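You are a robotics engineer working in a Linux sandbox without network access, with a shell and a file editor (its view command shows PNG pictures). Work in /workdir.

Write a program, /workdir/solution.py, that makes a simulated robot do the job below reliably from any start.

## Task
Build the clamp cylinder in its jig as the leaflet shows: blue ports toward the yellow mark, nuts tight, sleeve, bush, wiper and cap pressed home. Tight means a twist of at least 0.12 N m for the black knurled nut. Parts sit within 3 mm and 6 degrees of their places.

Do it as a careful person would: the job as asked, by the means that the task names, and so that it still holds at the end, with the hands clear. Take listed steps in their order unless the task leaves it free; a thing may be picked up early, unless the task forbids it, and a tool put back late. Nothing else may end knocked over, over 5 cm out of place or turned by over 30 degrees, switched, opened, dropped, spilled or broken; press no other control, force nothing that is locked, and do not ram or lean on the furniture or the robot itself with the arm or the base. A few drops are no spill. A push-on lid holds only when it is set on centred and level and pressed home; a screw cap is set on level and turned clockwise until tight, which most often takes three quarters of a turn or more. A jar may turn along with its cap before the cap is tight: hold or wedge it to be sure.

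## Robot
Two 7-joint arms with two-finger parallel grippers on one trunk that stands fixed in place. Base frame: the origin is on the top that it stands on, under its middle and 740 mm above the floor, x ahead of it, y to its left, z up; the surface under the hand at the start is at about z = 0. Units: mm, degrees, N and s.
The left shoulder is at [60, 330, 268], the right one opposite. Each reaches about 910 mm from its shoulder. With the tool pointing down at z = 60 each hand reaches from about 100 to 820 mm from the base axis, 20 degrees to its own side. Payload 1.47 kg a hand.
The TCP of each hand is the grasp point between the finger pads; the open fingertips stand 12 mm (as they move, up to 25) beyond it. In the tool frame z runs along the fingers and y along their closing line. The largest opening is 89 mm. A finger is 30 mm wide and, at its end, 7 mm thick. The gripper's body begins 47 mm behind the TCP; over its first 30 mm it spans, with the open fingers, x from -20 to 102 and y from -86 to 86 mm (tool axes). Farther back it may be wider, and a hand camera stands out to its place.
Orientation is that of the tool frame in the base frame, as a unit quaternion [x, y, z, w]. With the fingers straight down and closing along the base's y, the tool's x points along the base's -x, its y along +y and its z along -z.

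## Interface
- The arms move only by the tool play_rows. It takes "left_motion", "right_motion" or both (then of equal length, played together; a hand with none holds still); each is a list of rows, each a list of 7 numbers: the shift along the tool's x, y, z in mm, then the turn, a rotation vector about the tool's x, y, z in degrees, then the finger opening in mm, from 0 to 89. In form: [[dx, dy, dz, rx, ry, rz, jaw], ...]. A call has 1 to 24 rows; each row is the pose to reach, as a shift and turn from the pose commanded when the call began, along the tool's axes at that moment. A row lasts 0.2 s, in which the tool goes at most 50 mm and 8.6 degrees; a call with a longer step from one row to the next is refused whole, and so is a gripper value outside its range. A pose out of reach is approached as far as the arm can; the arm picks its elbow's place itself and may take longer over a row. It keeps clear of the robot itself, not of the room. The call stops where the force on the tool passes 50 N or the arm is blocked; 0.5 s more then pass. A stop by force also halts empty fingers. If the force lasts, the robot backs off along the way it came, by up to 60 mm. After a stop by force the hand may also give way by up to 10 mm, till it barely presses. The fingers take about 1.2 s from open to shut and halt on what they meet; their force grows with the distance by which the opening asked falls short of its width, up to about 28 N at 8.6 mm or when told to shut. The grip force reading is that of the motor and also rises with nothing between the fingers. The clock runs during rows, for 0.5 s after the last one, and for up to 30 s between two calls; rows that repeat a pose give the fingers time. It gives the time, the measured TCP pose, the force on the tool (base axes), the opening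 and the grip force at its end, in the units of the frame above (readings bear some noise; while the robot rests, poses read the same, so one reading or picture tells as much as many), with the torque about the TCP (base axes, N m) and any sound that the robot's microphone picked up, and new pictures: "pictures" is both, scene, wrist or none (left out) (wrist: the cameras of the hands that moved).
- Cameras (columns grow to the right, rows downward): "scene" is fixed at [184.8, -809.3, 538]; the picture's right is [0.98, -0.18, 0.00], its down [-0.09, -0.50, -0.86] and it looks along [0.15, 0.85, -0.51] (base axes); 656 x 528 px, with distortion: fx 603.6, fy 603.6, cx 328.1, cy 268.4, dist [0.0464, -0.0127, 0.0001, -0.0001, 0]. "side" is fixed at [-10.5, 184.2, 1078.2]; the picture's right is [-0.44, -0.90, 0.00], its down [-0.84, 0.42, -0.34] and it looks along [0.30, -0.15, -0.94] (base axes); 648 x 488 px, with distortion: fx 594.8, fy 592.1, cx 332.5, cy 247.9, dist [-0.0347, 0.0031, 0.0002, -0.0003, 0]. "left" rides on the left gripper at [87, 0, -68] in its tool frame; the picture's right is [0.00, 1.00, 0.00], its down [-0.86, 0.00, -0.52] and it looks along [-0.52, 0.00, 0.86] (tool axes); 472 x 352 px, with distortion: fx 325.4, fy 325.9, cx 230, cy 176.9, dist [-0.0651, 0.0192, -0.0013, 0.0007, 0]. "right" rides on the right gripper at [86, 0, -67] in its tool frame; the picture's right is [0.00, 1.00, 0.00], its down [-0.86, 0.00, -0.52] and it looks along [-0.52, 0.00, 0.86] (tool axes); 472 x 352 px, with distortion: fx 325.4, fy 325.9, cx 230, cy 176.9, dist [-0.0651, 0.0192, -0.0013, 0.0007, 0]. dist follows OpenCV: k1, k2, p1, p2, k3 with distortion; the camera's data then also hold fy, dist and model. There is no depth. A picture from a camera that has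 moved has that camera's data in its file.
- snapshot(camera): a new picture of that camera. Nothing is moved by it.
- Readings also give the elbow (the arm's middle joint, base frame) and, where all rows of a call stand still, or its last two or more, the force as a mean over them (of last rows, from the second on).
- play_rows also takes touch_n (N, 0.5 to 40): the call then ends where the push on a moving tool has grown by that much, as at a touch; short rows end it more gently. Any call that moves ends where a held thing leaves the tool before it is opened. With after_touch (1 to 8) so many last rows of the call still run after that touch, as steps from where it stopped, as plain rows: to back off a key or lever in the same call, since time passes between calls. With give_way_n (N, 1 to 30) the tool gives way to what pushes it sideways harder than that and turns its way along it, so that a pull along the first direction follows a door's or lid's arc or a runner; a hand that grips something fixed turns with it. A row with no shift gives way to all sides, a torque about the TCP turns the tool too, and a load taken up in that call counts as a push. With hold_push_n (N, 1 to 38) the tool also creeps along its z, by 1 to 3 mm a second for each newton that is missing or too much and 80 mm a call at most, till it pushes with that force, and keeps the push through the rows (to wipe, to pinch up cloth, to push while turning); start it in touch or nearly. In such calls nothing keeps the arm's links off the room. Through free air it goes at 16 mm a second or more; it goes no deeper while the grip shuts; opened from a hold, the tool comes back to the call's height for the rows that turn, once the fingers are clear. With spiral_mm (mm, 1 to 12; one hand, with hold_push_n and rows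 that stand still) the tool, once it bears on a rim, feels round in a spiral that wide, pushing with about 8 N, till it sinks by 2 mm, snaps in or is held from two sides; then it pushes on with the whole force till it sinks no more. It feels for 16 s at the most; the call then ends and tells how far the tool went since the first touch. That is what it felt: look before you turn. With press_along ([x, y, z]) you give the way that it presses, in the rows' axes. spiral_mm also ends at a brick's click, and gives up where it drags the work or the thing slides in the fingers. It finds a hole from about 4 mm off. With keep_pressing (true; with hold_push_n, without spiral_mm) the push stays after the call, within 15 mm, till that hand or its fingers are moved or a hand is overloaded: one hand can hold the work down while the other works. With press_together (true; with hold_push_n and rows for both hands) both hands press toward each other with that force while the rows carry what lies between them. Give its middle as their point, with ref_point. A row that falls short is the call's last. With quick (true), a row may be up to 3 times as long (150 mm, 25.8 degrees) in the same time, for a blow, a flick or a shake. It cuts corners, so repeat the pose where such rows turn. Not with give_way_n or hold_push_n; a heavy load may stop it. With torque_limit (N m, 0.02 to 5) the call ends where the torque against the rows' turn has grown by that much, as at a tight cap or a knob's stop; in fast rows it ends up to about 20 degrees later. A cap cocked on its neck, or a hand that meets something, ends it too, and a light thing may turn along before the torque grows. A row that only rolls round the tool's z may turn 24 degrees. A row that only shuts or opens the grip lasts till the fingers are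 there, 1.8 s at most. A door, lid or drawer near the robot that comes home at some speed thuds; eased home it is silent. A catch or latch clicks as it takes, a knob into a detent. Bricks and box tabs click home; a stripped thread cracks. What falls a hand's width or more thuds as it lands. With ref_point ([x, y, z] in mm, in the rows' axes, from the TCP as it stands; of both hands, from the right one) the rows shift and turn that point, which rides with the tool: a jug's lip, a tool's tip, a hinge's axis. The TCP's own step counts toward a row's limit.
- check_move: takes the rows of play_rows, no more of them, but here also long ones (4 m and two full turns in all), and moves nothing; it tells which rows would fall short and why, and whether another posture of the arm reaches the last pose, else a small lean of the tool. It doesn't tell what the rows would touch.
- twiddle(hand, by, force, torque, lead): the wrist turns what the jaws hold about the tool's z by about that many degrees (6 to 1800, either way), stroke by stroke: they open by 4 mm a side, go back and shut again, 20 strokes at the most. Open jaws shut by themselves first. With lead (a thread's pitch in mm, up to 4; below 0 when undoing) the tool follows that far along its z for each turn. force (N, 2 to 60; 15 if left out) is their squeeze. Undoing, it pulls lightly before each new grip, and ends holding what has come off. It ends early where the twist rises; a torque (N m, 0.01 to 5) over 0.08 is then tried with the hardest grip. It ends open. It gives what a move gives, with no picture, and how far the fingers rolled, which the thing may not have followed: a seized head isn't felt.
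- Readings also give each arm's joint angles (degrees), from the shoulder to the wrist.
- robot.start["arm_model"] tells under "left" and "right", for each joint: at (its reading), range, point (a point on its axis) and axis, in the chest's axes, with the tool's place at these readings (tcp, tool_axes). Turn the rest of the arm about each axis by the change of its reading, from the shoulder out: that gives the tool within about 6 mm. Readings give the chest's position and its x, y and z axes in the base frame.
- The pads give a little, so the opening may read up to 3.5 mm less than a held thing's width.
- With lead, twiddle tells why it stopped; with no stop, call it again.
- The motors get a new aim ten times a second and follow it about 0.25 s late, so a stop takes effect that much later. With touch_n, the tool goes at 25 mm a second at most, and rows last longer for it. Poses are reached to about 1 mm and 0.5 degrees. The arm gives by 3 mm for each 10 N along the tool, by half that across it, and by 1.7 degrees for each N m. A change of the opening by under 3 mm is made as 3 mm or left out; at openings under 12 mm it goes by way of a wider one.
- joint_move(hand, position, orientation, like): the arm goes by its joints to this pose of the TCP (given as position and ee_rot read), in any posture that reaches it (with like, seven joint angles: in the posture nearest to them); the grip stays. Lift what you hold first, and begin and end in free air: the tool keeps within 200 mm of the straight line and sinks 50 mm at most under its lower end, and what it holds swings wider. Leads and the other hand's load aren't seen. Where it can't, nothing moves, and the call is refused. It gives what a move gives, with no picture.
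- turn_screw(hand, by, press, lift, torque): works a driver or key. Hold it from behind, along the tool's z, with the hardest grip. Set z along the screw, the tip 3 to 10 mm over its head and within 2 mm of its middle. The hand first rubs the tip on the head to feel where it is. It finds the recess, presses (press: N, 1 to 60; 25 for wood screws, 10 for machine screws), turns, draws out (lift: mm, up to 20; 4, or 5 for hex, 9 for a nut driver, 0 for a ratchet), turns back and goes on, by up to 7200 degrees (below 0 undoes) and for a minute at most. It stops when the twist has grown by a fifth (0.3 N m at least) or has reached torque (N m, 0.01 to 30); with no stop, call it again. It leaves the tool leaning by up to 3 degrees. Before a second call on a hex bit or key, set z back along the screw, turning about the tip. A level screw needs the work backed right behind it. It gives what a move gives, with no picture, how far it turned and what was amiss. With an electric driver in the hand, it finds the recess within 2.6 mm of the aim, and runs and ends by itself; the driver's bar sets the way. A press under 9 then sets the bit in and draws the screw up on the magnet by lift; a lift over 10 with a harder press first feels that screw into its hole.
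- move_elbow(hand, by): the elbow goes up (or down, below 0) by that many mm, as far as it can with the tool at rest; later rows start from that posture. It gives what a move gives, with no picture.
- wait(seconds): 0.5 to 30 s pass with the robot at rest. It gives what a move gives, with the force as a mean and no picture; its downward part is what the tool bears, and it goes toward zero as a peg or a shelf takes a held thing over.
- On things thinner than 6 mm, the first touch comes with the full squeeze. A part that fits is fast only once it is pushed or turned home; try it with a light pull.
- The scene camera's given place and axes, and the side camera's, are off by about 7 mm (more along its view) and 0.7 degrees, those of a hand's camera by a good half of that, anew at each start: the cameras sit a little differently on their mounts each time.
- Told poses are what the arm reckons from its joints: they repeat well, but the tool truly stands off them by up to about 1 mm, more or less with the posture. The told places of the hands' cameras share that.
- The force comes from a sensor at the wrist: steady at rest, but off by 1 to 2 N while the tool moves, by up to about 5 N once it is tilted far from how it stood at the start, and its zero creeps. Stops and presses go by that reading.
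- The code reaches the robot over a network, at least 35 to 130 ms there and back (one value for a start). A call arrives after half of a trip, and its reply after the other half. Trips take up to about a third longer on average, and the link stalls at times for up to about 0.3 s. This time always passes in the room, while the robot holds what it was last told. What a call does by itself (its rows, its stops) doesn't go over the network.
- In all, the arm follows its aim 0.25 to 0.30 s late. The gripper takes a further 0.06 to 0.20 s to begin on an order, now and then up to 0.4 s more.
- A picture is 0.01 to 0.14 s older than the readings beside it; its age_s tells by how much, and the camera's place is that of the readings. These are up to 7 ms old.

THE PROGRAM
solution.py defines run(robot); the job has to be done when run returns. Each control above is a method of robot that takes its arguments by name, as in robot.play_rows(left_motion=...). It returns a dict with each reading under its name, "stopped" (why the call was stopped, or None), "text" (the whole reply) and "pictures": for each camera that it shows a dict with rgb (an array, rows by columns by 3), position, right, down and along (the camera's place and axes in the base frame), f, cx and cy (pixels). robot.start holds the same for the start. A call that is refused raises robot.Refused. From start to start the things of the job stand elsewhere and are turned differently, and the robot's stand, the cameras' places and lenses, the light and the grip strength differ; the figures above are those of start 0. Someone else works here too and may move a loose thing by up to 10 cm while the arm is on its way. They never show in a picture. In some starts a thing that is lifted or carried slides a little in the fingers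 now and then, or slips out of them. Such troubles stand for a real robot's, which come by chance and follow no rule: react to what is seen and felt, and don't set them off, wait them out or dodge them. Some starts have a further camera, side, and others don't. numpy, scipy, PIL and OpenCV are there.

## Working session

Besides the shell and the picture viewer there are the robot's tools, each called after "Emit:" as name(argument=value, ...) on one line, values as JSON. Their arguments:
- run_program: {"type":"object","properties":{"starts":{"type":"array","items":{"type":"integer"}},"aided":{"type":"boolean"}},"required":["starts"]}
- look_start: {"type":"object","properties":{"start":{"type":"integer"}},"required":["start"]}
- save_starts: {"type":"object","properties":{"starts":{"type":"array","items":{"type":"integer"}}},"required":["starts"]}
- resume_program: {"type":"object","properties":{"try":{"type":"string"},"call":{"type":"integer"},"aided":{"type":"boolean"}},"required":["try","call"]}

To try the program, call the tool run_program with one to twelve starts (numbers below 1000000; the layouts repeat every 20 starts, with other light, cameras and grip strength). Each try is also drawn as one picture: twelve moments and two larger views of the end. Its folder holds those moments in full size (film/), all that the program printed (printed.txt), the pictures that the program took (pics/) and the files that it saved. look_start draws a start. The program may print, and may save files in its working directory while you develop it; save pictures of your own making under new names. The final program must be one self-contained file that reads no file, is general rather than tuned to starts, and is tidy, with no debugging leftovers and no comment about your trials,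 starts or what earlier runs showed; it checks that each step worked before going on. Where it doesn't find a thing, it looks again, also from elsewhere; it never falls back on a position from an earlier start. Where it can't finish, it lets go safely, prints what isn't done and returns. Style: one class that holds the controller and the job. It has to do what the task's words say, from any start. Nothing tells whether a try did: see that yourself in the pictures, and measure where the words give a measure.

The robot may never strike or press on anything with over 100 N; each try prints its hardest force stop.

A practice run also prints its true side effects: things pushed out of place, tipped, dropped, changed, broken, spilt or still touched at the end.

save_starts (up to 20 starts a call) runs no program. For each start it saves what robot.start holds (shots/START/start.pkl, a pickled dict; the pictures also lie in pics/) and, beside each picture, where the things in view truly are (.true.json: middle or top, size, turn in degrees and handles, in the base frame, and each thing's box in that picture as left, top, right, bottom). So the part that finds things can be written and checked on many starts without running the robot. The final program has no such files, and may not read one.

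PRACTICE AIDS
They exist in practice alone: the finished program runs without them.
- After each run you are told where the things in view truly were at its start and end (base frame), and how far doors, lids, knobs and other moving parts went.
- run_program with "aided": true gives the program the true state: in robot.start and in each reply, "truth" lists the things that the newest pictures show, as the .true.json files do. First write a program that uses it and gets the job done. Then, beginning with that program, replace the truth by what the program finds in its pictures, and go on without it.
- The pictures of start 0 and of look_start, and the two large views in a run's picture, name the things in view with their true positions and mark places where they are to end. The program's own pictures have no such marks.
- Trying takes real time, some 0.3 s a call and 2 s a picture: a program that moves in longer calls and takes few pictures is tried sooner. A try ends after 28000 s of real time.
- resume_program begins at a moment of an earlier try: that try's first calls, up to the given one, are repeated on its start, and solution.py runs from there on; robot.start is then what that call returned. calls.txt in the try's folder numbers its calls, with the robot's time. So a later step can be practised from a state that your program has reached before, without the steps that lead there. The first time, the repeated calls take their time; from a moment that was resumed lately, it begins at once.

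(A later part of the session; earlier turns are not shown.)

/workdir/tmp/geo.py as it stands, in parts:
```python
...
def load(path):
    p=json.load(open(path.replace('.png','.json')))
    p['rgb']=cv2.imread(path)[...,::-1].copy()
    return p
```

```bash
cd /workdir && cat src/10_head.py src/20_geometry.py src/30_camera.py
```

```text
"""Builds the clamp cylinder in its jig, in the order of the leaflet.

Lengths are in mm, angles in degrees, forces in N, all in the robot's base frame.
"""
import math
from types import SimpleNamespace as Record

import cv2
import numpy as np
from scipy import ndimage
from scipy.optimize import least_squares
from scipy.spatial.transform import Rotation

HANDS = ("left", "right")
UP = np.array([0.0, 0.0, 1.0])
OPEN = 89.0
WOOD = np.array([165.0, 125.0, 80.0])  # pictures are balanced so that the bench has this colour
CAMERA_PLACE = np.array([87.0, 0.0, -68.0])  # in the tool frame
CAMERA_AIM = np.array([-0.46, 0.0, 0.888])  # a line of sight that passes clear of the fingers

# Contrasts: weights on red, green and blue that rise from outside a shape to inside it.
DARKER, LIGHTER, GREYER = (-0.33, -0.33, -0.33), (0.33, 0.33, 0.33), (-0.485, 0.0, 1.0)

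JIG_TOP = 10.0
TRAY_TOP = 18.0


# ---------------------------------------------------------------- geometry

def wrap(angle, period=360.0):
    return (angle + period / 2) % period - period / 2


def unit(vector):
    return np.asarray(vector, float) / np.linalg.norm(vector)


def heading(angle):
    return np.array([math.cos(math.radians(angle)), math.sin(math.radians(angle)), 0.0])


def bearing(vector):
    return math.degrees(math.atan2(vector[1], vector[0]))


def turn_z(angle):
    return Rotation.from_euler("z", angle, degrees=True).as_matrix()


def at_height(point, z):
    return np.array([point[0], point[1], z], float)


def apart(a, b):
    """Distance between two points, seen from above."""
    return math.hypot(a[0] - b[0], a[1] - b[1])


def tool_axes(yaw, lean=0.0):
    """Tool frame with the camera facing `yaw`; a positive lean raises the camera."""
    return turn_z(yaw) @ Rotation.from_euler("y", 180 + lean, degrees=True).as_matrix()


def finger_reach(opening):
    """How far the fingertips stand beyond the TCP: they swing on 55 mm links."""
    return math.sqrt(55.0 ** 2 - ((opening - 18.0) / 2) ** 2) - 29.7


def box(xs, ys, zs):
    return np.array([[x, y, z] for x in xs for y in ys for z in zs], float)


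def circle(radius, z=0.0, count=48):
    angles = np.arange(count) * 2 * np.pi / count
    return np.c_[radius * np.cos(angles), radius * np.sin(angles), np.full(count, z)]


def cylinder(radius, low, high, count=48):
    return np.vstack([circle(radius, low, count), circle(radius, high, count)])


# ---------------------------------------------------------------- arm kinematics

def forward_kinematics(arm, angles):
    """Joint places, joint axes, TCP and tool axes for each row of joint angles."""
    turn, shift = np.tile(np.eye(3), (len(angles), 1, 1)), np.tile(arm.chest, (len(angles), 1))
    places, axes = [], []
    for k, (point, axis) in enumerate(zip(arm.point, arm.axis)):
        places.append(turn @ point + shift)
        axes.append(turn @ axis)
        step = Rotation.from_rotvec(np.outer(angles[:, k] - arm.at[k], axis), degrees=True)
        turn = turn @ step.as_matrix()
        shift = places[-1] - turn @ point
    return np.stack(places, 1), np.stack(axes, 1), turn @ arm.tcp + shift, turn @ arm.tool


def posture_cost(arm, angles):
    """Cost and its gradient: the elbow likes to be up, and every joint off its stops."""
    weights = np.array([0, 0, 1, 0, 0.3, 0, 0.1]) / 90.0 ** 2
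    low = np.maximum(arm.range[:, 0] + 25 - angles, 0) / 15
    high = np.maximum(angles - arm.range[:, 1] + 25, 0) / 15
    cost = (weights * angles ** 2 + low ** 2 + high ** 2).sum(1)
    return cost, 2 * weights * angles + 2 * (high - low) / 15


def inverse_kinematics(arm, positions, frames, seeds=None):
    """Joint angles for each pose, their cost (inf where out of reach) and the joints' places."""
    if seeds is None:
        sense = arm.axis[0, 2]
        out = positions - 200 * frames[:, :, 2] - arm.point[0]
        azimuth = np.degrees(np.arctan2(out[:, 1], out[:, 0]))
        yaw = np.degrees(np.arctan2(-frames[:, 0, 1], frames[:, 1, 1]))
        seeds = np.tile([0.0, 5, 0, 110, 0, 70, 0], (len(positions), 1))
        seeds[:, 0] = sense * azimuth
        seeds[:, 6] = np.clip(wrap(sense * (azimuth - yaw) - 180), -160, 160)
    angles = np.array(seeds, float)
    for step in range(41):
        places, axes, tcp, tool = forward_kinematics(arm, angles)
        twist = Rotation.from_matrix(frames @ tool.transpose(0, 2, 1)).as_rotvec()
        error = np.c_[(positions - tcp) / 250, twist]
        if step == 40:
            break
        jacobian = np.concatenate([np.cross(axes, tcp[:, None] - places) / 250, axes], 2)
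        normal = jacobian.transpose(0, 2, 1) @ jacobian + 2e-3 * np.eye(6)
        drift = np.clip(-posture_cost(arm, angles)[1] * (8.0 if step < 32 else 0.0), -0.15, 0.15)
        wanted = error - np.einsum("nji,nj->ni", jacobian, drift)
        change = np.degrees(drift + (jacobian @ np.linalg.solve(normal, wanted[..., None]))[..., 0])
        change *= np.minimum(1, 20 / (np.abs(change).max(1, keepdims=True) + 1e-9))
        angles = np.clip(angles + change, arm.range[:, 0] + 3, arm.range[:, 1] - 3)
    cost = np.where(np.linalg.norm(error, axis=1) < 0.004, posture_cost(arm, angles)[0], np.inf)
    return angles, cost, places


# ---------------------------------------------------------------- cameras

def make_view(picture, camera):
    left, _, right = np.linalg.svd([picture["right"], picture["down"], picture["along"]])
    origin, axes = np.array(picture["position"], float), left @ right
    return Record(camera=camera, image=picture["rgb"].astype(np.float32), origin=origin, axes=axes,
                  told_origin=origin, told_axes=axes,
                  focal=np.array([picture["f"], picture.get("fy", picture["f"])]),
                  centre=np.array([picture["cx"], picture["cy"]]),
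                  distortion=np.array(picture.get("dist", np.zeros(5)), float))


def remount(view, mount):
    """Corrects a view by its camera's mounting error: a shift, and a turn in mm at 200 mm."""
    view.origin = view.told_origin + mount[:3] @ view.told_axes
    view.axes = Rotation.from_rotvec(mount[3:6] / 200).as_matrix() @ view.told_axes


def project(view, points):
    local = (np.asarray(points, float) - view.origin) @ view.axes.T
    depth = np.maximum(local[..., 2], 1e-3)
    x, y = np.clip(local[..., 0] / depth, -1.5, 1.5), np.clip(local[..., 1] / depth, -1.5, 1.5)
    k1, k2, p1, p2, k3 = view.distortion
    r = x * x + y * y
    gain = 1 + r * (k1 + r * (k2 + r * k3))
    bent = [x * gain + 2 * p1 * x * y + p2 * (r + 2 * x * x),
            y * gain + p1 * (r + 2 * y * y) + 2 * p2 * x * y]
    return np.stack(bent, -1) * view.focal + view.centre


def back_project(view, pixels, z):
    """The points at height z that the pixels show."""
    plain = (np.asarray(pixels, float).reshape(-1, 1, 2) - view.centre) / view.focal
    plain = cv2.undistortPoints(plain, np.eye(3), view.distortion).reshape(-1, 2)
    rays = np.c_[plain, np.ones(len(plain))] @ view.axes
    return view.origin + rays * ((z - view.origin[2]) / np.minimum(rays[:, 2], -1e-3))[:, None]


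def in_picture(view, pixels, margin=3):
    size = np.array(view.image.shape[1::-1])
    return np.all((pixels > margin) & (pixels < size - 1 - margin), axis=-1)


def sample(image, pixels):
    flat = pixels.reshape(-1, 2).astype(np.float32)
    flat = np.pad(flat, ((0, -len(flat) % 256 or 256), (0, 0))).reshape(-1, 256, 2)
    values = cv2.remap(image, flat, None, cv2.INTER_LINEAR, borderMode=cv2.BORDER_REPLICATE)
    values = values.reshape(-1, *image.shape[2:])[:pixels.size // 2]
    return values.reshape(pixels.shape[:-1] + image.shape[2:])


def tones(colours):
    """Redness, blueness and lightness as log ratios; the bench has about 0.27, -0.43 and 0."""
    r, g, b = np.moveaxis(np.log(np.maximum(colours, 0) + 4), -1, 0)
    return r - g, b - g, np.log(np.maximum(colours, 0).max(-1) + 4) - math.log(WOOD[0] + 4)


def bench_colour(view):
    """The bench's colour as this camera sees it, or None where it hardly shows."""
    grid = box(np.arange(50, 750, 10), np.arange(-700, 700, 10), [0])
    pixels = project(view, grid)
    colours = sample(view.image, pixels[in_picture(view, pixels)])
    red, blue, _ = tones(colours)
    wooden = (red > 0.1) & (red < 0.6) & (blue > -0.8) & (blue < -0.2) & (red - blue > 0.5)
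    return np.median(colours[wooden], axis=0) if wooden.sum() > 100 else None


def colour_mask(colours, name):
    red, blue, light = tones(colours)
    if name == "yellow":
        return (blue < -0.8) & (red < 0.5) & (red > -0.05) & (light > -0.9)
    if name == "maroon":
        return (red > 0.25) & (red < 1.0) & (blue > -0.25) & (light < -0.1) & (light > -1.4)
    if name == "cream":
        return (red < 0.25) & (light > -0.5)
    raise KeyError(name)


def blobs(mask, least):
    """The pixels of each connected patch of a mask."""
    count, labels, stats, _ = cv2.connectedComponentsWithStats(mask.astype(np.uint8))
    found = []
    for k in range(1, count):
        left, top, width, height, area = stats[k]
        if area >= least:
            rows, columns = np.nonzero(labels[top:top + height, left:left + width] == k)
            found.append(np.c_[columns + left, rows + top].astype(float))
    return found


# ---------------------------------------------------------------- fitting shapes to edges

def outline(view, corners, gap=3.0):
    """Points along the silhouette of a convex body, with their outward normals in the picture.

    Each point is given as (corner, next corner, share of the way between them).
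    """
    pixels = project(view, corners)
    first = cv2.convexHull(pixels.astype(np.float32), returnPoints=False).ravel()
    second = np.roll(first, -1)
    sides = pixels[second] - pixels[first]
    lengths = np.linalg.norm(sides, axis=1) + 1e-9
    ends = np.r_[0, np.cumsum(lengths)]
    along = np.arange(gap / 2, ends[-1], gap)
    side = np.searchsorted(ends, along) - 1
    normals = np.c_[sides[:, 1], -sides[:, 0]] / lengths[:, None]
    normals *= np.sign(np.sum(normals * (pixels[first] - pixels.mean(0))))
    return first[side], second[side], (along - ends[side]) / lengths[side], normals[side]


def find_edges(view, pixels, normals, contrast, reach):
    """Offset and strength of the best edge along each normal.

    `contrast` weighs the colour inside against that outside; None takes any change.
    """
    steps = np.arange(-reach - 1.5, reach + 1.6, 0.5)
    profile = sample(view.image, pixels[:, None] + steps[:, None] * normals[:, None])
    change = (profile[:, :-4] + profile[:, 1:-3] - profile[:, 3:-1] - profile[:, 4:]) / 2
    change = np.linalg.norm(change, axis=2) / 1.7 if contrast is None else change @ np.array(contrast)
    steps = steps[2:-2]
    best = np.argmax((change * (1 - 0.4 * (steps / reach) ** 2))[:, 1:-1], axis=1) + 1
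    before, peak, after = (change[np.arange(len(best)), best + k] for k in (-1, 0, 1))
    fine = np.clip(0.5 * (before - after) / np.minimum(before - 2 * peak + after, -1e-6), -1, 1)
    is_peak = (peak >= before - 1) & (peak >= after - 1)
    return steps[best] + 0.5 * fine, np.where(is_peak, peak, 0)


def match_edges(view, bodies, reach, least=8.0, gap=2.5, ignore_fingers=True):
    """Pairs the outlines of (corners, contrast) bodies with the picture's edges near them."""
    columns, base, seen = [], 0, 0
    for corners, contrast in bodies:
        first, second, share, normals = outline(view, corners, gap)
        pixels = project(view, corners[first] + share[:, None] * (corners[second] - corners[first]))
        visible = in_picture(view, pixels)
        if ignore_fingers:
            visible &= sample(view.blocked, pixels) == 0
        offsets, strengths = find_edges(view, pixels, normals, contrast, reach)
        keep = visible & (strengths > least)
        columns.append([a[keep] for a in (first + base, second + base, share, normals,
                                          pixels + offsets[:, None] * normals, strengths)])
        base, seen = base + len(corners), seen + visible.sum()
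    first, second, share, normals, targets, strengths = map(np.concatenate, zip(*columns))
    return Record(first=first, second=second, share=share[:, None], normals=normals, targets=targets,
                  strengths=strengths, seen=seen)


def edge_errors(view, bodies, match):
    corners = np.vstack([corners for corners, _ in bodies])
    points = corners[match.first] + match.share * (corners[match.second] - corners[match.first])
    return np.sum((project(view, points) - match.targets) * match.normals, axis=1)


def placed(bodies, position, axes):
    return [(corners @ axes.T + position, contrast) for corners, contrast in bodies]


def soften(errors, scale):
    """Errors whose squares add up to a loss that gives little weight to outliers."""
    return np.sign(errors) * scale * np.sqrt(np.log1p((errors / scale) ** 2))


# ---------------------------------------------------------------- the fingers in a hand's pictures

def finger_bodies(opening):
    """The fingers' silhouettes in the tool frame."""
    pad, tip = opening / 2, finger_reach(opening)
    corners = np.array([[-13.4, pad, tip - 22], [-13.4, pad, tip - 2.9], [13.4, pad, tip - 2.9],
                        [15, pad + 1.8, tip - 2], [15, pad + 8.2, tip - 2], [15, pad + 8.2, tip - 11]])
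    return [(corners * [1, side, 1], DARKER) for side in (-1, 1)]


def finger_mask(view):
    """Where the fingers hide the scene."""
    mask = np.zeros(view.image.shape[:2], np.uint8)
    if view.camera in HANDS:
        pad, tip = view.opening / 2, finger_reach(view.opening)
        finger = np.vstack([box((-15.5, 16), (pad - 1, pad + 8.5), [tip + 0.5]),
                            box((-15.5, 16), (pad - 1, pad + 15), [tip - 30]),
                            box((-15.5, 16), (pad - 3, pad + 30), [tip - 60])])
        for side in (-1, 1):
            pixels = project(view, finger * [1, side, 1] @ view.tool[1].T + view.tool[0])
            cv2.fillConvexPoly(mask, cv2.convexHull(pixels.round().astype(np.int32)), 255)
    return mask


def in_tool_frame(view):
    """The same view with the tool as its frame."""
    position, axes = view.tool
    return Record(**{**vars(view), "origin": axes.T @ (view.origin - position), "axes": view.axes @ axes,
                     "told_origin": CAMERA_PLACE, "told_axes": view.told_axes @ axes,
                     "tool": (np.zeros(3), np.eye(3))})
```

```bash
cd /workdir && cat src/35_fit.py src/40_jig.py src/60_class.py
```

```text
def fit(views, bodies, position, axes, spread, reaches=(6, 3, 2), least=8.0):
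    """The pose at which the bodies' outlines best match the pictures' edges.

    `spread` tells how far the guess may be off: along x, y and z, and in turns about them.
    """
    spread = np.maximum(np.array(spread, float), 1e-3)

    def pose(x):
        return position + x[:3], Rotation.from_rotvec(x[3:], degrees=True).as_matrix() @ axes

    def errors(x, matches, scale):
        shape = placed(bodies, *pose(x * spread))
        return np.concatenate([soften(edge_errors(view, shape, match), scale)
                               for view, match in zip(views, matches)] + [x])

    x = np.zeros(6)
    for reach in reaches:
        matches = [match_edges(view, placed(bodies, *pose(x * spread)), reach, least) for view in views]
        x = least_squares(errors, x, args=(matches, max(0.5, reach / 5)), max_nfev=6).x
    shape = placed(bodies, *pose(x * spread))
    close = sum(np.sum(np.abs(edge_errors(view, shape, match)) < 0.9) for view, match in zip(views, matches))
    seen = sum(match.seen for match in matches)
    position, axes = pose(x * spread)
    return Record(position=position, axes=axes, match=close / (seen + 5), seen=seen,
                  tilt=math.degrees(math.acos(np.clip(axes[2, 2], -1, 1))))


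def turned(*profile, count=40):
    """A convex body of revolution from (radius, height) pairs."""
    return np.vstack([circle(radius, z, count) for radius, z in profile])


def disc(radius, low, high, chamfer=0.0):
    return turned((radius - chamfer, low), (radius, low + chamfer), (radius, high - chamfer),
                  (radius - chamfer, high))


# ---------------------------------------------------------------- the jig

def jig_bodies():
    """Convex pieces of the jig round its middle, the label toward -x, each with its contrast."""
    bodies = [(box((-75, 60), (-70, 70), (0, JIG_TOP)), DARKER),
              (box((-70.5, -48.5), (-35, 35), (JIG_TOP, JIG_TOP + 0.2)), (0.4, 0.6, 0))]
    profile = ((29.6, JIG_TOP), (40, JIG_TOP), (40, 22), (31.5, 22), (29.6, 17))
    for quarter in range(4):
        for side in (-18.1, 18.1):
            block = np.array([[x, side + y, z] for x, z in profile for y in (-6.6, 6.6)])
            bodies.append((block @ turn_z(90 * quarter).T, (0, 0.6, 0.4)))
    return bodies


def jig_likeness(view, middle, yaw):
    """The share of the jig's colour pattern that a view shows at this place."""
    blocks = np.array([body[body[:, 2] == 22].mean(0) for body, _ in jig_bodies()[2:]])
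    plate = np.vstack([box((-60, -25, 0, 25), (-60, 60), [JIG_TOP]), box([52], (-30, 0, 30), [JIG_TOP]),
                       box((-12, 0, 12), (-12, 0, 12), [JIG_TOP])])
    label = box((-67.5, -51.5), (-30, -15, 0, 15, 30), [JIG_TOP])
    shares = []
    for points, colour in ((blocks, "cream"), (plate, "maroon"), (label, "yellow")):
        pixels = project(view, points @ turn_z(yaw).T + at_height(middle, 0))
        shares.append(np.mean(colour_mask(sample(view.image, pixels), colour) & in_picture(view, pixels)))
    return 0.3 * shares[0] + 0.5 * shares[1] + 0.2 * shares[2]


def spot_jig(view):
    """(likeness, middle, yaw) of the best match of the jig in a view, found from its label."""
    best = (0.0, None, None)
    yellow = cv2.morphologyEx(colour_mask(view.image, "yellow").astype(np.uint8), cv2.MORPH_CLOSE,
                              np.ones((3, 3), np.uint8))
    for pixels in blobs(yellow, 25):
        points = back_project(view, pixels, JIG_TOP)[:, :2]
        centre, size, angle = cv2.minAreaRect(points.astype(np.float32))
        if not (45 < max(size) < 90 and 12 < min(size) < 40 and np.hypot(*centre) < 1000):
            continue
        across = angle + (90 if size[0] > size[1] else 0)
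        for yaw in across + np.array([-4, 0, 4, 176, 180, 184]):
            middle = at_height(centre, 0) + 59.5 * heading(yaw)
            best = max(best, (jig_likeness(view, middle, yaw), middle, wrap(yaw)), key=lambda b: b[0])
    return best


def calibrate(views, jig):
    """A hand camera's mounting error and the jig's place, from the edges of the jig and the fingers."""
    hand_views = [in_tool_frame(view) for view in views[:6]]
    jig_views = [view for view in views if jig_likeness(view, jig.middle, jig.yaw) > 0.55]
    fingers, pieces = finger_bodies(views[0].opening), jig_bodies()
    guess = np.r_[np.zeros(6), jig.middle[:2], jig.yaw, np.zeros(3 * len(jig_views))]
    spread = np.r_[5, 5, 8, 1.5, 1.5, 1.5, 20, 20, 20, np.full(3 * len(jig_views), 0.5)]

    def arrange(x):
        for view in hand_views + jig_views:
            remount(view, x)
        for view, stray in zip(jig_views, x[9:].reshape(-1, 3)):
            view.origin = view.origin + stray
        bodies = placed(pieces, at_height(x[6:8], 0), turn_z(x[8]))
        return [(view, fingers) for view in hand_views] + [(view, bodies) for view in jig_views]

    def errors(x, matches, scale):
        edges = [soften(edge_errors(view, bodies, match), scale) * 12 / math.sqrt(len(match.first) + 20)
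                 for (view, bodies), match in zip(arrange(x), matches)]
        return np.concatenate(edges + [(x - guess) / spread])

    x = guess
    for reach in (24, 12, 8, 5, 3, 2, 2):
        matches = [match_edges(view, bodies, reach, 20, ignore_fingers=False) if bodies is fingers else
                   match_edges(view, bodies, min(reach, 8), 12)
                   for view, bodies in arrange(x) if bodies is fingers or reach < 24]
        x = least_squares(errors, x, args=(matches, max(0.4, reach / 6)), max_nfev=8).x
    for view in views:
        remount(view, x)
    return x[:6], at_height(x[6:8], 0), x[8]


class Unfinished(Exception):
    """A step that could not be done."""


class CylinderBuilder:
    """The controller of both arms, and the job."""

    def __init__(self, robot):
        self.robot = robot
        self.state = dict(robot.start)
        self.arms = {hand: self.arm_model(hand) for hand in HANDS}
        self.aim = {hand: self.pose(hand) for hand in HANDS}
        self.jaw = dict.fromkeys(HANDS, OPEN)
        self.parked = set()
        self.mount = {hand: np.zeros(6) for hand in HANDS}
        self.balance = {}
        self.jig = None

    def arm_model(self, hand):
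        model = self.robot.start["arm_model"][hand]
        return Record(at=np.array(model["at"]), range=np.array(model["range"]),
                      point=np.array(model["point"]), axis=np.array([unit(a) for a in model["axis"]]),
                      tcp=np.array(model["tcp"]), tool=np.array(model["tool_axes"]).T,
                      chest=np.array(self.robot.start["chest position"]))

    # ------------------------------------------------------------ readings

    def call(self, control, **arguments):
        reply = getattr(self.robot, control)(**arguments)
        self.state.update(reply)
        return reply

    def pose(self, hand):
        return (np.array(self.state[f"{hand}_position"], float),
                Rotation.from_quat(self.state[f"{hand}_ee_rot"]).as_matrix())

    def force(self, hand):
        return np.array(self.state[f"{hand}_force"], float)

    def opening(self, hand):
        return self.state[f"{hand}_grip_width"]

    # ------------------------------------------------------------ motion

    def play(self, hand, poses, **options):
        """Takes the tool through the poses; tells whether it got to the last one."""
        for first in range(0, len(poses), 24):
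            batch = poses[first:first + 24]
            origin, axes = self.aim[hand]
            rows = [[*(axes.T @ (p - origin)).tolist(),
                     *Rotation.from_matrix(axes.T @ r).as_rotvec(degrees=True).tolist(), self.jaw[hand]]
                    for p, r in batch]
            reply = self.call("play_rows", **{f"{hand}_motion": rows}, **options)
            position, reached = self.pose(hand)
            miss = Rotation.from_matrix(reached.T @ batch[-1][1]).magnitude()
            if reply["stopped"] or np.linalg.norm(position - batch[-1][0]) > 14 or miss > 0.07:
                self.aim[hand] = (position, batch[-1][1] if miss < 0.015 else reached)
                return False
            self.aim[hand] = batch[-1]
        return True

    def move(self, hand, position=None, axes=None, step=40.0, **options):
        """A straight move, `step` mm to the row."""
        start, start_axes = self.aim[hand]
        shift = np.zeros(3) if position is None else np.asarray(position, float) - start
        turn = np.zeros(3) if axes is None else Rotation.from_matrix(start_axes.T @ axes).as_rotvec()
        count = max(1, math.ceil(np.linalg.norm(shift) / step), math.ceil(np.linalg.norm(turn) / 0.14))
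        shares = np.arange(1, count + 1) / count
        return self.play(hand, [(start + s * shift, start_axes @ Rotation.from_rotvec(s * turn).as_matrix())
                                for s in shares], **options)

    def shift(self, hand, by, **options):
        return self.move(hand, self.aim[hand][0] + by, **options)

    def grip(self, hand, opening):
        self.jaw[hand] = float(np.clip(opening, 0, OPEN))
        self.move(hand)

    def swing(self, hand, position, axes, posture):
        """A move by the joints through free air; tells whether the arm got there."""
        other = HANDS[1 - HANDS.index(hand)]
        if other not in self.parked:
            self.park(other)
        self.parked.discard(hand)
        return self.joint_move(hand, position, axes, posture)

    def joint_move(self, hand, position, axes, posture):
        try:
            self.call("joint_move", hand=hand, position=np.asarray(position, float).tolist(),
                      orientation=Rotation.from_matrix(axes).as_quat().tolist(), like=posture.tolist())
        except self.robot.Refused:
            return False
        arrived = np.linalg.norm(self.pose(hand)[0] - position) < 5
        self.aim[hand] = (np.asarray(position, float), axes) if arrived else self.pose(hand)
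        return arrived

    def rise(self, hand, height):
        position = self.aim[hand][0]
        if position[2] < height - 1:
            self.move(hand, at_height(position, height))

    def park(self, hand):
        """Takes a hand out of the way, high up at its own side."""
        self.rise(hand, 250)
        arm = self.arms[hand]
        side = np.sign(arm.point[0, 1])
        for azimuth in (50, 30, 70, 10):
            position = at_height(arm.point[0], 330) + 320 * heading(side * azimuth)
            axes = tool_axes(side * (azimuth + 60))
            angles, _, _ = inverse_kinematics(arm, position[None], axes[None])
            if self.joint_move(hand, position, axes, angles[0]):
                break
        self.parked.add(hand)

    # ------------------------------------------------------------ looking

    def view_of(self, picture, camera):
        """A picture, colour-balanced and with its camera's true place."""
        view = make_view(picture, camera)
        if camera not in self.balance:
            colour = bench_colour(view)
            if colour is not None:
                self.balance[camera] = (WOOD / colour).astype(np.float32)
        view.image *= self.balance.get(camera, 1.0)
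        if camera in HANDS:
            view.tool, view.opening = self.pose(camera), self.opening(camera)
            view.told_origin = view.tool[0] + view.tool[1] @ CAMERA_PLACE
            remount(view, self.mount[camera])
        view.blocked = finger_mask(view)
        return view

    def look(self, camera):
        return self.view_of(self.robot.snapshot(camera=camera)["pictures"][camera], camera)

    def look_at(self, point, distance, hands=HANDS, leans=(31, 15, 0, -15), yaws=None):
        """A picture of the point from about that far, by whichever hand and turn suits best."""
        options = []
        for hand in hands:
            turns = [(yaw, lean) for yaw in (range(0, 360, 15) if yaws is None else yaws) for lean in leans]
            frames = np.array([tool_axes(*turn) for turn in turns])
            positions = point - frames @ (CAMERA_PLACE + distance * CAMERA_AIM)
            angles, costs, _ = inverse_kinematics(self.arms[hand], positions, frames)
            now = np.array(self.state[f"{hand}_joint angles"])
            costs += np.abs(angles - now).max(1) / 300 + 0.3 * (hand in self.parked)
            costs += [abs(lean - leans[0]) / 40 for _, lean in turns]
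            options += [(cost, hand, *rest) for cost, *rest in zip(costs, positions, frames, angles)
                        if np.isfinite(cost)]
        for _, hand, position, axes, posture in sorted(options, key=lambda o: o[0])[:12]:
            if self.swing(hand, position, axes, posture):
                return self.look(hand)
        return None

    def find_jig(self):
        """The jig's rough place, from the pictures of the start or else by searching the bench."""
        sightings = [spot_jig(self.view_of(picture, camera))
                     for camera, picture in self.robot.start["pictures"].items()]
        places = [(380, 100), (380, -150), (380, 350), (600, 0), (380, -400), (200, 0)]
        while True:
            likeness, middle, yaw = max(sightings, key=lambda s: s[0])
            if likeness > 0.6:
                view = self.look_at(at_height(middle, JIG_TOP), 380)
                likeness, middle, yaw = spot_jig(view) if view else (0, None, None)
                if likeness > 0.7:
                    self.jig = Record(middle=middle, yaw=yaw)
                    return view
            if not places:
                raise Unfinished("the jig was not found")
            view = self.look_at(at_height(places.pop(0), 0), 430)
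            sightings = [spot_jig(view) if view else (0, None, None)]

    def on_jig(self, x, y, z=0.0):
        """A point given in the jig's own axes; the yellow mark lies toward its -x."""
        return self.jig.middle + turn_z(self.jig.yaw) @ [x, y, z]

    def survey(self):
        """Pictures of the whole bench round the jig, and closer ones of the jig by each hand."""
        views = [self.find_jig()]
        spots = [self.on_jig(x, y) for x in (-140, 110) for y in (-340, -115, 115, 340)]
        for hand in sorted(HANDS, key=lambda h: h in self.parked):
            shoulder, other = (self.arms[h].point[0] for h in (hand, HANDS[1 - HANDS.index(hand)]))
            base_yaw = bearing(self.jig.middle - shoulder) + np.sign(shoulder[1]) * 95
            for turn, lean, distance in ((-45, 0, 290), (0, 31, 280), (45, 10, 290)):
                views.append(self.look_at(self.on_jig(-10, 0, JIG_TOP), distance, [hand], (lean, lean - 10),
                                          base_yaw + turn + np.array([0, 10, -10])))
            own = [spot for spot in spots if apart(spot, shoulder) <= apart(spot, other)]
            for spot in sorted(own, key=lambda s: abs(s[1] - self.jig.middle[1])):
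                views.append(self.look_at(spot, 420, [hand]) or self.look_at(spot, 520))
        views = [view for view in views if view]
        found = [calibrate([view for view in views if view.camera == hand], self.jig) for hand in HANDS]
        self.mount = {hand: mount for hand, (mount, _, _) in zip(HANDS, found)}
        self.jig_by = {hand: middle for hand, (_, middle, _) in zip(HANDS, found)}
        self.jig = Record(middle=(found[0][1] + found[1][1]) / 2, yaw=(found[0][2] + found[1][2]) / 2)
        return views
```

```bash
cd /workdir && cat devaid.py tmp/carry.py tmp/beside.py tmp/e2.py tmp/dv.py tmp/last.sh
```

```text
import pickle, time, sys
def dump(name,obj):
    def slim(v):
        if isinstance(v,Record) and hasattr(v,'image'):
            v=Record(**vars(v)); v.image=v.image.astype(np.float16)
        elif isinstance(v,(list,tuple)): v=[slim(x) for x in v]
        elif isinstance(v,dict): v={k:slim(x) for k,x in v.items()}
        return v
    pickle.dump(slim(obj),open(name+'.pkl','wb'))
def show(b,h,tag=''):
    l=b.state; p,R=b.pose(h)
    print(tag,'t',l['time'],p,'e',(p-b.aim[h][0]).round(1),'F',l[h+'_force'],'T',l[h+'_ft_torque'],'w',l[h+'_grip_width'],'g',l[h+'_grasp_force'],(l['stopped'] or '')[:60], l.get('sound',''))
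def undump(path):
    def fat(v):
        if isinstance(v,Record) and hasattr(v,'image'):
            v.image=v.image.astype(np.float32)
            if not hasattr(v,'blocked'): v.blocked=finger_mask(v)
        elif isinstance(v,(list,tuple)): v=[fat(x) for x in v]
        elif isinstance(v,dict): v={k:fat(x) for k,x in v.items()}
        return v
    return fat(pickle.load(open(path,'rb')))
np.set_printoptions(precision=1,suppress=True,linewidth=200)
def checkpoint(b,name):
    d={k:v for k,v in vars(b).items() if k not in('robot',) and not callable(v)}
    d['state']={k:v for k,v in d['state'].items() if k!='pictures'}
    dump('cp_'+name,d); print('CP',name,b.state['time'])
def restore(robot,path,cls=None):
    cls=cls or CylinderBuilder
    b=cls.__new__(cls); vars(b).update(undump(path)); b.robot=robot; b.state.update(robot.start); return b
class Aid:
    """truth helper"""
    def __init__(s,b): s.b=b; s.known={}; s.take(b.robot.start.get('truth',[]))
    def take(s,l):
        d={}
        for t in l: d.setdefault(t['name'],[]).append(t)
        s.known.update(d)
    def refresh(s,cam='side'): s.take(s.b.robot.snapshot(camera=cam).get('truth',[]))
    def __call__(s,word,k=0):
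        n=[n for n in s.known if word in n][0]; return s.known[n][k]
    def say(s,*words,cam='side'):
        s.refresh(cam)
        for w in words:
            for n in s.known:
                if w in n:
                    for t in s.known[n]: print('  T',n,t['centre'],'yaw',t['yaw'],'tilt',t['tilt'],t['foot_top_z'])
def best(b,hand,*stations):
    """stations: lists of (pos,axes) of equal length; returns index and postures"""
    cost=0; ang=[]
    for st in stations:
        a,c,_=inverse_kinematics(b.arms[hand],np.array([p for p,_ in st],float),np.array([r for _,r in st])); cost=cost+c; ang.append(a)
    k=int(np.argmin(cost)); return k,[a[k] for a in ang],cost[k]
def goto(b,hand,p,R,like=None):
    a,c,_=inverse_kinematics(b.arms[hand],np.array([p],float),R[None],None if like is None else [like])
    ok=b.swing(hand,np.array(p,float),R,a[0])
    if not ok: print('GOTO FAILED',p,c)
    return ok
class Dev(CylinderBuilder):
    log=[]
    def look(s,camera,tag=''):
        r=s.robot.snapshot(camera=camera); v=s.view_of(r['pictures'][camera],camera)
        v.truth=r.get('truth'); v.tag=tag; v.time=r.get('time'); s.log.append(v); return v
def extra(b):
    return [l for l in b.state['text'].split('\n') if not l.startswith(('left_','right_','time:','chest','left joints','right joints','truth'))]
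def carry(b,A,h,word,k,zgrip,width,shut,pick_yaws,place_yaws,zhigh,zlow,opening=None,touch=5,release=True):
    t=A(word,k); c=np.array(t['centre']); J=b.jig_by[h]
    def tr():
        A.refresh(); l=[x for n in A.known if word in n for x in A.known[n]]
        x=min(l,key=lambda x:apart(x['centre'],b.pose(h)[0])); print('   T',x['centre'],x['tilt'],x['foot_top_z'])
    k0,(a0,),_=best(b,h,[(at_height(c,60),tool_axes(y)) for y in pick_yaws(t)])
    k1,(a1,),_=best(b,h,[(at_height(J,150),tool_axes(y)) for y in place_yaws])
    R0,R1=tool_axes(pick_yaws(t)[k0]),tool_axes(place_yaws[k1])
    b.jaw[h]=min(OPEN,width+16)
    goto(b,h,at_height(c,190),R0,a0)
    b.move(h,at_height(c,zgrip+15)); b.move(h,at_height(c,zgrip),step=5,touch_n=6)
    b.grip(h,shut); show(b,h,word+' shut'); b.rise(h,zhigh+20); b.look(h); tr()
    goto(b,h,at_height(J,zhigh+20),R1,a1); b.move(h,at_height(J,zhigh)); b.look(h); tr()
    b.move(h,at_height(J,zlow),step=4,touch_n=touch); show(b,h,'low'); b.look(h); tr()
    if release:
        b.grip(h,opening or width+6); print(b.state.get('sound')); b.rise(h,200); b.look(h); tr()
    return tr
sq=[0,90,180,270]; across=lambda t:[t['yaw']+90,t['yaw']-90]; anyway=lambda t:list(range(0,360,30))
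def beside(b,h,az,u0,lean,z,w):
    """TCP pose with the fingertips' back edge u0 from the rod toward az at height z"""
    R=tool_axes(az+180,-lean); J=b.jig_by[h]
    return at_height(J,z)+u0*heading(az)-R@[-15,0,finger_reach(w)],R
def run(robot):
    b=restore(robot,'/workdir/runs/022_start10/cp_rodcover.pkl',Dev); A=Aid(b); A.refresh(); A.refresh('scene')
    h='right'; J=np.array([399.8,-0.1,0])
    def near(word,p):
        A.refresh(); l=[x for n in A.known if word in n for x in A.known[n]]; return min(l,key=lambda x:np.linalg.norm(np.array(x['centre'])-p))
    def st(tag=''):
        x=extra(b); t=near('nut',b.pose(h)[0]); print(tag,b.state['time'],b.pose(h)[0],b.force(h),b.opening(h),t['centre'],t['yaw'],t['tilt'],[y[:60] for y in x])
    t=near('nut',[228,-24,8]); c=np.array(t['centre']); yaw=t["yaw"]+90
    b.jaw[h]=32; R=tool_axes(yaw); p=c-R@[-3,0,19]
    goto(b,h,at_height(p,150),R); b.move(h,p+[0,0,20]); b.look(h); b.move(h,p,step=5,touch_n=4); b.look(h); b.grip(h,0); st('shut'); b.rise(h,220); b.look(h)
    T=J+[-22,-22,0]
    ys=np.arange(0,360,15); L=90
    a,cs,_=inverse_kinematics(b.arms[h],np.array([at_height(T,145)-tool_axes(y,L)@[-3,0,19] for y in ys]),np.array([tool_axes(y,L) for y in ys])); print(dict(zip(ys.tolist(),cs.round(1).tolist())))
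    k=int(np.argmin(cs+[0 if abs(wrap(y-225))<80 else 99 for y in ys])); R=tool_axes(ys[k],L); p=at_height(T,137)-R@[-3,0,19]; print(ys[k],a[k])
    goto(b,h,p+[0,0,80],R,a[k]); st('over'); b.look(h); b.move(h,p+[0,0,6]); st('near'); b.look(h); checkpoint(b,'nutnear')
    b.move(h,p-[0,0,10],step=1,touch_n=3); st('touch'); b.look(h)
    b.grip(h,26); st('open'); b.look(h); b.shift(h,[0,0,50]); b.look(h); st('up'); checkpoint(b,'nuton')
    dump('views',b.log)
import sys,glob; sys.path.insert(0,'/workdir')
import work
from work import *
exec(open('/workdir/devaid.py').read())
np.set_printoptions(precision=2,suppress=True,linewidth=200)
def rect(v,o,ex,ey,half,sc=4,grid=10,gain=1.0):
    hx,hy=(half,half) if np.isscalar(half) else half
    A,B=np.meshgrid(np.arange(-hx,hx,1/sc),np.arange(hy,-hy,-1/sc))
    P=np.array(o,float)+A[...,None]*np.array(ex,float)+B[...,None]*np.array(ey,float)
    uv=project(v,P).astype(np.float32)
    im=np.clip(cv2.remap(v.image,uv[...,0],uv[...,1],cv2.INTER_CUBIC)*gain,0,255).astype(np.uint8)
    if grid:
        ov=im.copy()
        gx=range(-int(hx//grid)*grid,int(hx)+1,grid); gy=range(-int(hy//grid)*grid,int(hy)+1,grid)
        for g in gx: x=int(round((g+hx)*sc)); cv2.line(ov,(x,0),(x,im.shape[0]),(0,255,255),1)
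        for g in gy: y=int(round((hy-g)*sc)); cv2.line(ov,(0,y),(im.shape[1],y),(0,255,255),1)
        im=cv2.addWeighted(im,0.75,ov,0.25,0)
        for g in gx: cv2.putText(im,str(g),(int((g+hx)*sc)-8,10),0,0.35,(255,255,0),1)
        for g in gy: cv2.putText(im,str(g),(0,int((hy-g)*sc)+4),0,0.35,(255,255,0),1)
    return im
def save(ims,cols,out='/workdir/tmp/a.png'):
    ims=[np.clip(i,0,255).astype(np.uint8) for i in ims]
    H=max(i.shape[0] for i in ims);W=max(i.shape[1] for i in ims)
    ims=[cv2.copyMakeBorder(i,0,H-i.shape[0],0,W-i.shape[1],0) for i in ims]
    while len(ims)%cols: ims.append(np.zeros_like(ims[0]))
    cv2.imwrite(out,np.vstack([np.hstack(ims[i:i+cols]) for i in range(0,len(ims),cols)])[...,::-1])
def last(name,k=-1): return undump(sorted(glob.glob(f'/workdir/runs/*/{name}.pkl'))[k])
def draw(v,bodies,sc=3,crop=None,col=(0,255,0),gamma=0.8):
    im=(255*(np.clip(v.image,0,255)/255)**gamma).astype(np.uint8); im=cv2.resize(im,None,fx=sc,fy=sc,interpolation=cv2.INTER_CUBIC)
    allp=[]
    for c,_ in bodies:
        f,s,sh,n=outline(v,c,2.5); p=project(v,c[f]+sh[:,None]*(c[s]-c[f])); allp.append(p)
        for q in (p+0.5)*sc-0.5: cv2.circle(im,(int(round(q[0])),int(round(q[1]))),0 if sc<3 else 1,col,-1)
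    if crop is not None:
        p=np.vstack(allp); lo=np.maximum(p.min(0)-crop,0)*sc; hi=np.maximum(p.max(0)+crop,1)*sc
        im=im[int(lo[1]):int(hi[1]),int(lo[0]):int(hi[0])]
    return im[::-1,::-1] if v.camera in HANDS else im
#!/bin/bash
# last.sh N [cols] [scale] : montage of the last N hand pictures of the newest run
d=$(ls -d /workdir/runs/* | tail -1); python3 /workdir/tmp/mont.py /workdir/tmp/m0.png ${2:-4} ${3:-1.0} $(ls $d/pics/*_{left,right}.png 2>/dev/null| sort -t/ -k6 -n | tail -$1); tail -1 $d/calls.txt
```

```bash
cd /workdir && ls runs/024_start10 runs/024_start10/pics | head -50; ls runs/00[2-6]_start0/*.png 2>/dev/null; ls pics | head; cat tmp/tab.py; python3 - <<'E'
import json
for t in json.load(open('/workdir/shots/10/pics/000_side.true.json')): print(t)
E
```

```text
runs/024_start10:
calls.txt
cp_nutnear.pkl
cp_nuton.pkl
film
film.png
pics
printed.txt
solution.py
views.pkl

runs/024_start10/pics:
352_side.json
352_side.png
353_side.json
353_side.png
354_scene.json
354_scene.png
355_side.json
355_side.png
358_right.json
358_right.png
360_right.json
360_right.png
362_side.json
362_side.png
364_right.json
364_right.png
367_side.json
367_side.png
368_right.json
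368_right.png
370_side.json
370_side.png
371_right.json
371_right.png
373_side.json
373_side.png
374_right.json
374_right.png
376_side.json
376_side.png
377_right.json
377_right.png
379_right.json
379_right.png
380_side.json
380_side.png
runs/002_start0/film.png
runs/003_start0/film.png
runs/004_start0/film.png
runs/005_start0/film.png
runs/006_start0/film.png
import json,glob,sys
import numpy as np
def things(s):
    out=[]
    for f in sorted(glob.glob(f'shots/{s}/pics/*.true.json')):
        for t in json.load(open(f))['things']:
            if not any(o['name']==t['name'] and o['centre']==t['centre'] for o in out): out.append(t)
    return out
if __name__=='__main__':
    names={}
    for s in range(20):
        for t in things(s): names.setdefault(t['name'],[]).append((s,t))
    for n,l in names.items():
        print(n, l[0][1]['size'], set(tuple(t['size']) for s,t in l), set(k for s,t in l for k in t))
        print('   ', '; '.join(f"{s}:({t['centre'][0]:.0f},{t['centre'][1]:.0f},{t['centre'][2]:.0f}) y{t['yaw']:.0f} t{t['tilt']}" for s,t in l))
time_s
things
```

View /workdir/start0/pics/000_side.png

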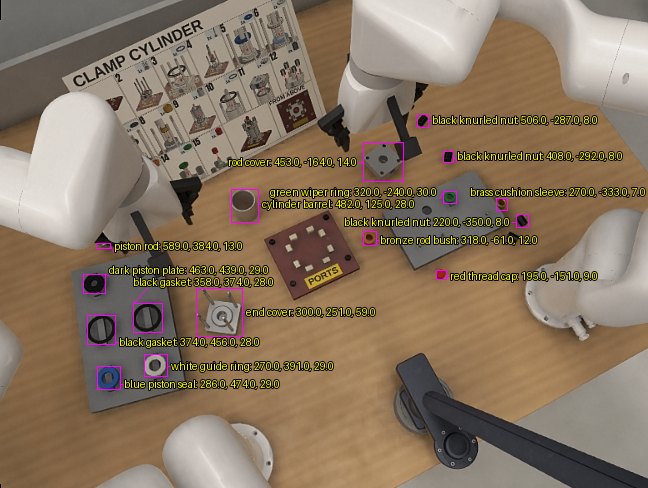

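```bash
cd /workdir && ls runs/002_start0/pics runs/003_start0/pics runs/004_start0/pics| grep png | tr '\n' ' '; cat runs/024_start10/printed.txt | tail -20; tail -30 runs/024_start10/calls.txt; cat tmp/mont.py tmp/crop.py
```

```text
000_left.png 000_right.png 000_scene.png 000_side.png 002_right.png 004_right.png 005_right.png 006_right.png 007_right.png 009_right.png 010_right.png 011_right.png 012_right.png 000_left.png 000_right.png 000_scene.png 000_side.png 002_left.png 003_left.png 005_left.png 006_left.png 007_left.png 008_left.png 011_right.png 013_right.png 014_right.png 000_left.png 000_right.png 000_scene.png 000_side.png 002_left.png 004_left.png 006_left.png 007_left.png 009_left.png 010_left.png 011_left.png 013_left.png 015_left.png 018_right.png 020_right.png 021_right.png 022_right.png 024_right.png 025_right.png 026_right.png 029_right.png 030_right.png shut 303.5 [226.8 -26.3  27. ] [-0.5  0.2  0.1] 16.1 [228.0, -24.0, 8.0] 144.0 90 []
{0: 0.3, 15: inf, 30: inf, 45: inf, 60: inf, 75: inf, 90: 0.3, 105: 0.3, 120: 0.4, 135: 0.4, 150: 0.5, 165: 1.0, 180: 1.8, 195: 2.9, 210: 2.6, 225: inf, 240: 2.6, 255: 2.8, 270: 1.7, 285: 0.9, 300: 0.5, 315: 0.4, 330: 0.4, 345: 0.3}
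300 [  -5.3   33.5   14.8  120.9   66.    93.3 -152.5]
over 308.3 [386.4 -38.4 219.7] [ 2.  -1.5 -2.7] 16.1 [377.0, -22.0, 218.0] -59.0 0 []
near 309.3 [387.3 -38.5 145.7] [ 2.7 -1.4 -2.4] 16.1 [378.0, -22.0, 144.0] -59.0 0 []
CP nutnear 309.3
touch 313.2 [387.2 -38.7 129.5] [ 3.4 -1.5 -4.9] 16.1 [378.0, -22.0, 128.0] -59.0 0 []
open 314.5 [386.7 -38.3 130.2] [ 2.8 -1.7 -2.4] 25.7 [378.0, -22.0, 128.0] -59.0 0 []
up 315.7 [386.7 -37.7 180.1] [ 2.6 -1.7 -2.5] 25.7 [378.0, -22.0, 128.0] -59.0 0 []
CP nuton 315.7
302 292.4 s snapshot
303 292.5 s snapshot
304 292.6 s snapshot
305 292.6 s snapshot
306 292.7 s snapshot
307 292.7 s snapshot
308 299.4 s joint_move
309 300.6 s play_rows
310 300.7 s snapshot
311 302.1 s play_rows
312 302.1 s snapshot
313 303.5 s play_rows
314 303.5 s snapshot
315 305.1 s play_rows
316 305.1 s snapshot
317 308.3 s joint_move
318 308.3 s snapshot
319 308.4 s snapshot
320 309.3 s play_rows
321 309.4 s snapshot
322 309.4 s snapshot
323 313.2 s play_rows
324 313.2 s snapshot
325 313.3 s snapshot
326 314.5 s play_rows
327 314.5 s snapshot
328 314.6 s snapshot
329 315.7 s play_rows
330 315.7 s snapshot
331 315.8 s snapshot
import cv2,glob,numpy as np,sys,re
# usage: mont.py out cols scale files...
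out,cols,sc=sys.argv[1],int(sys.argv[2]),float(sys.argv[3])
fs=sys.argv[4:]
ims=[]
for f in fs:
    im=cv2.imread(f)
    if re.search('(left|right)',f.split('/')[-1]): im=cv2.rotate(im,cv2.ROTATE_180)
    im=cv2.resize(im,None,fx=sc,fy=sc,interpolation=cv2.INTER_CUBIC if sc>=1 else cv2.INTER_AREA)
    cv2.putText(im,f.split('/')[-1][:-4],(3,im.shape[0]-5),0,0.45,(0,255,255),1)
    ims.append(im)
H=max(i.shape[0] for i in ims);W=max(i.shape[1] for i in ims)
ims=[cv2.copyMakeBorder(i,0,H-i.shape[0],0,W-i.shape[1],0) for i in ims]
while len(ims)%cols: ims.append(np.zeros_like(ims[0]))
cv2.imwrite(out,np.vstack([np.hstack(ims[i:i+cols]) for i in range(0,len(ims),cols)]))
import cv2,sys,numpy as np
# crop.py cols scale x0 y0 x1 y1 files (hand pictures turned upright)
cols=int(sys.argv[1]); sc=float(sys.argv[2]); x0,y0,x1,y1=map(int,sys.argv[3:7]); ims=[]
for f in sys.argv[7:]:
    im=cv2.imread(f)
    if 'left' in f.split('/')[-1] or 'right' in f.split('/')[-1]: im=cv2.rotate(im,cv2.ROTATE_180)
    im=cv2.resize(im[y0:y1,x0:x1],None,fx=sc,fy=sc,interpolation=cv2.INTER_CUBIC)
    im=(255*(im/255.)**0.8).astype(np.uint8)
    cv2.putText(im,f.split('/')[-1][:-4],(3,im.shape[0]-5),0,0.45,(0,255,255),1); ims.append(im)
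while len(ims)%cols: ims.append(np.zeros_like(ims[0]))
cv2.imwrite('/workdir/tmp/m0.png',np.vstack([np.hstack(ims[i:i+cols]) for i in range(0,len(ims),cols)]))
```

```bash
cd /workdir && python3 tmp/mont.py tmp/m0.png 3 1.0 runs/002_start0/pics/0{04,05,06,07,09,10,11,12}_right.png runs/003_start0/pics/003_left.png
```

```text
(no output)
```

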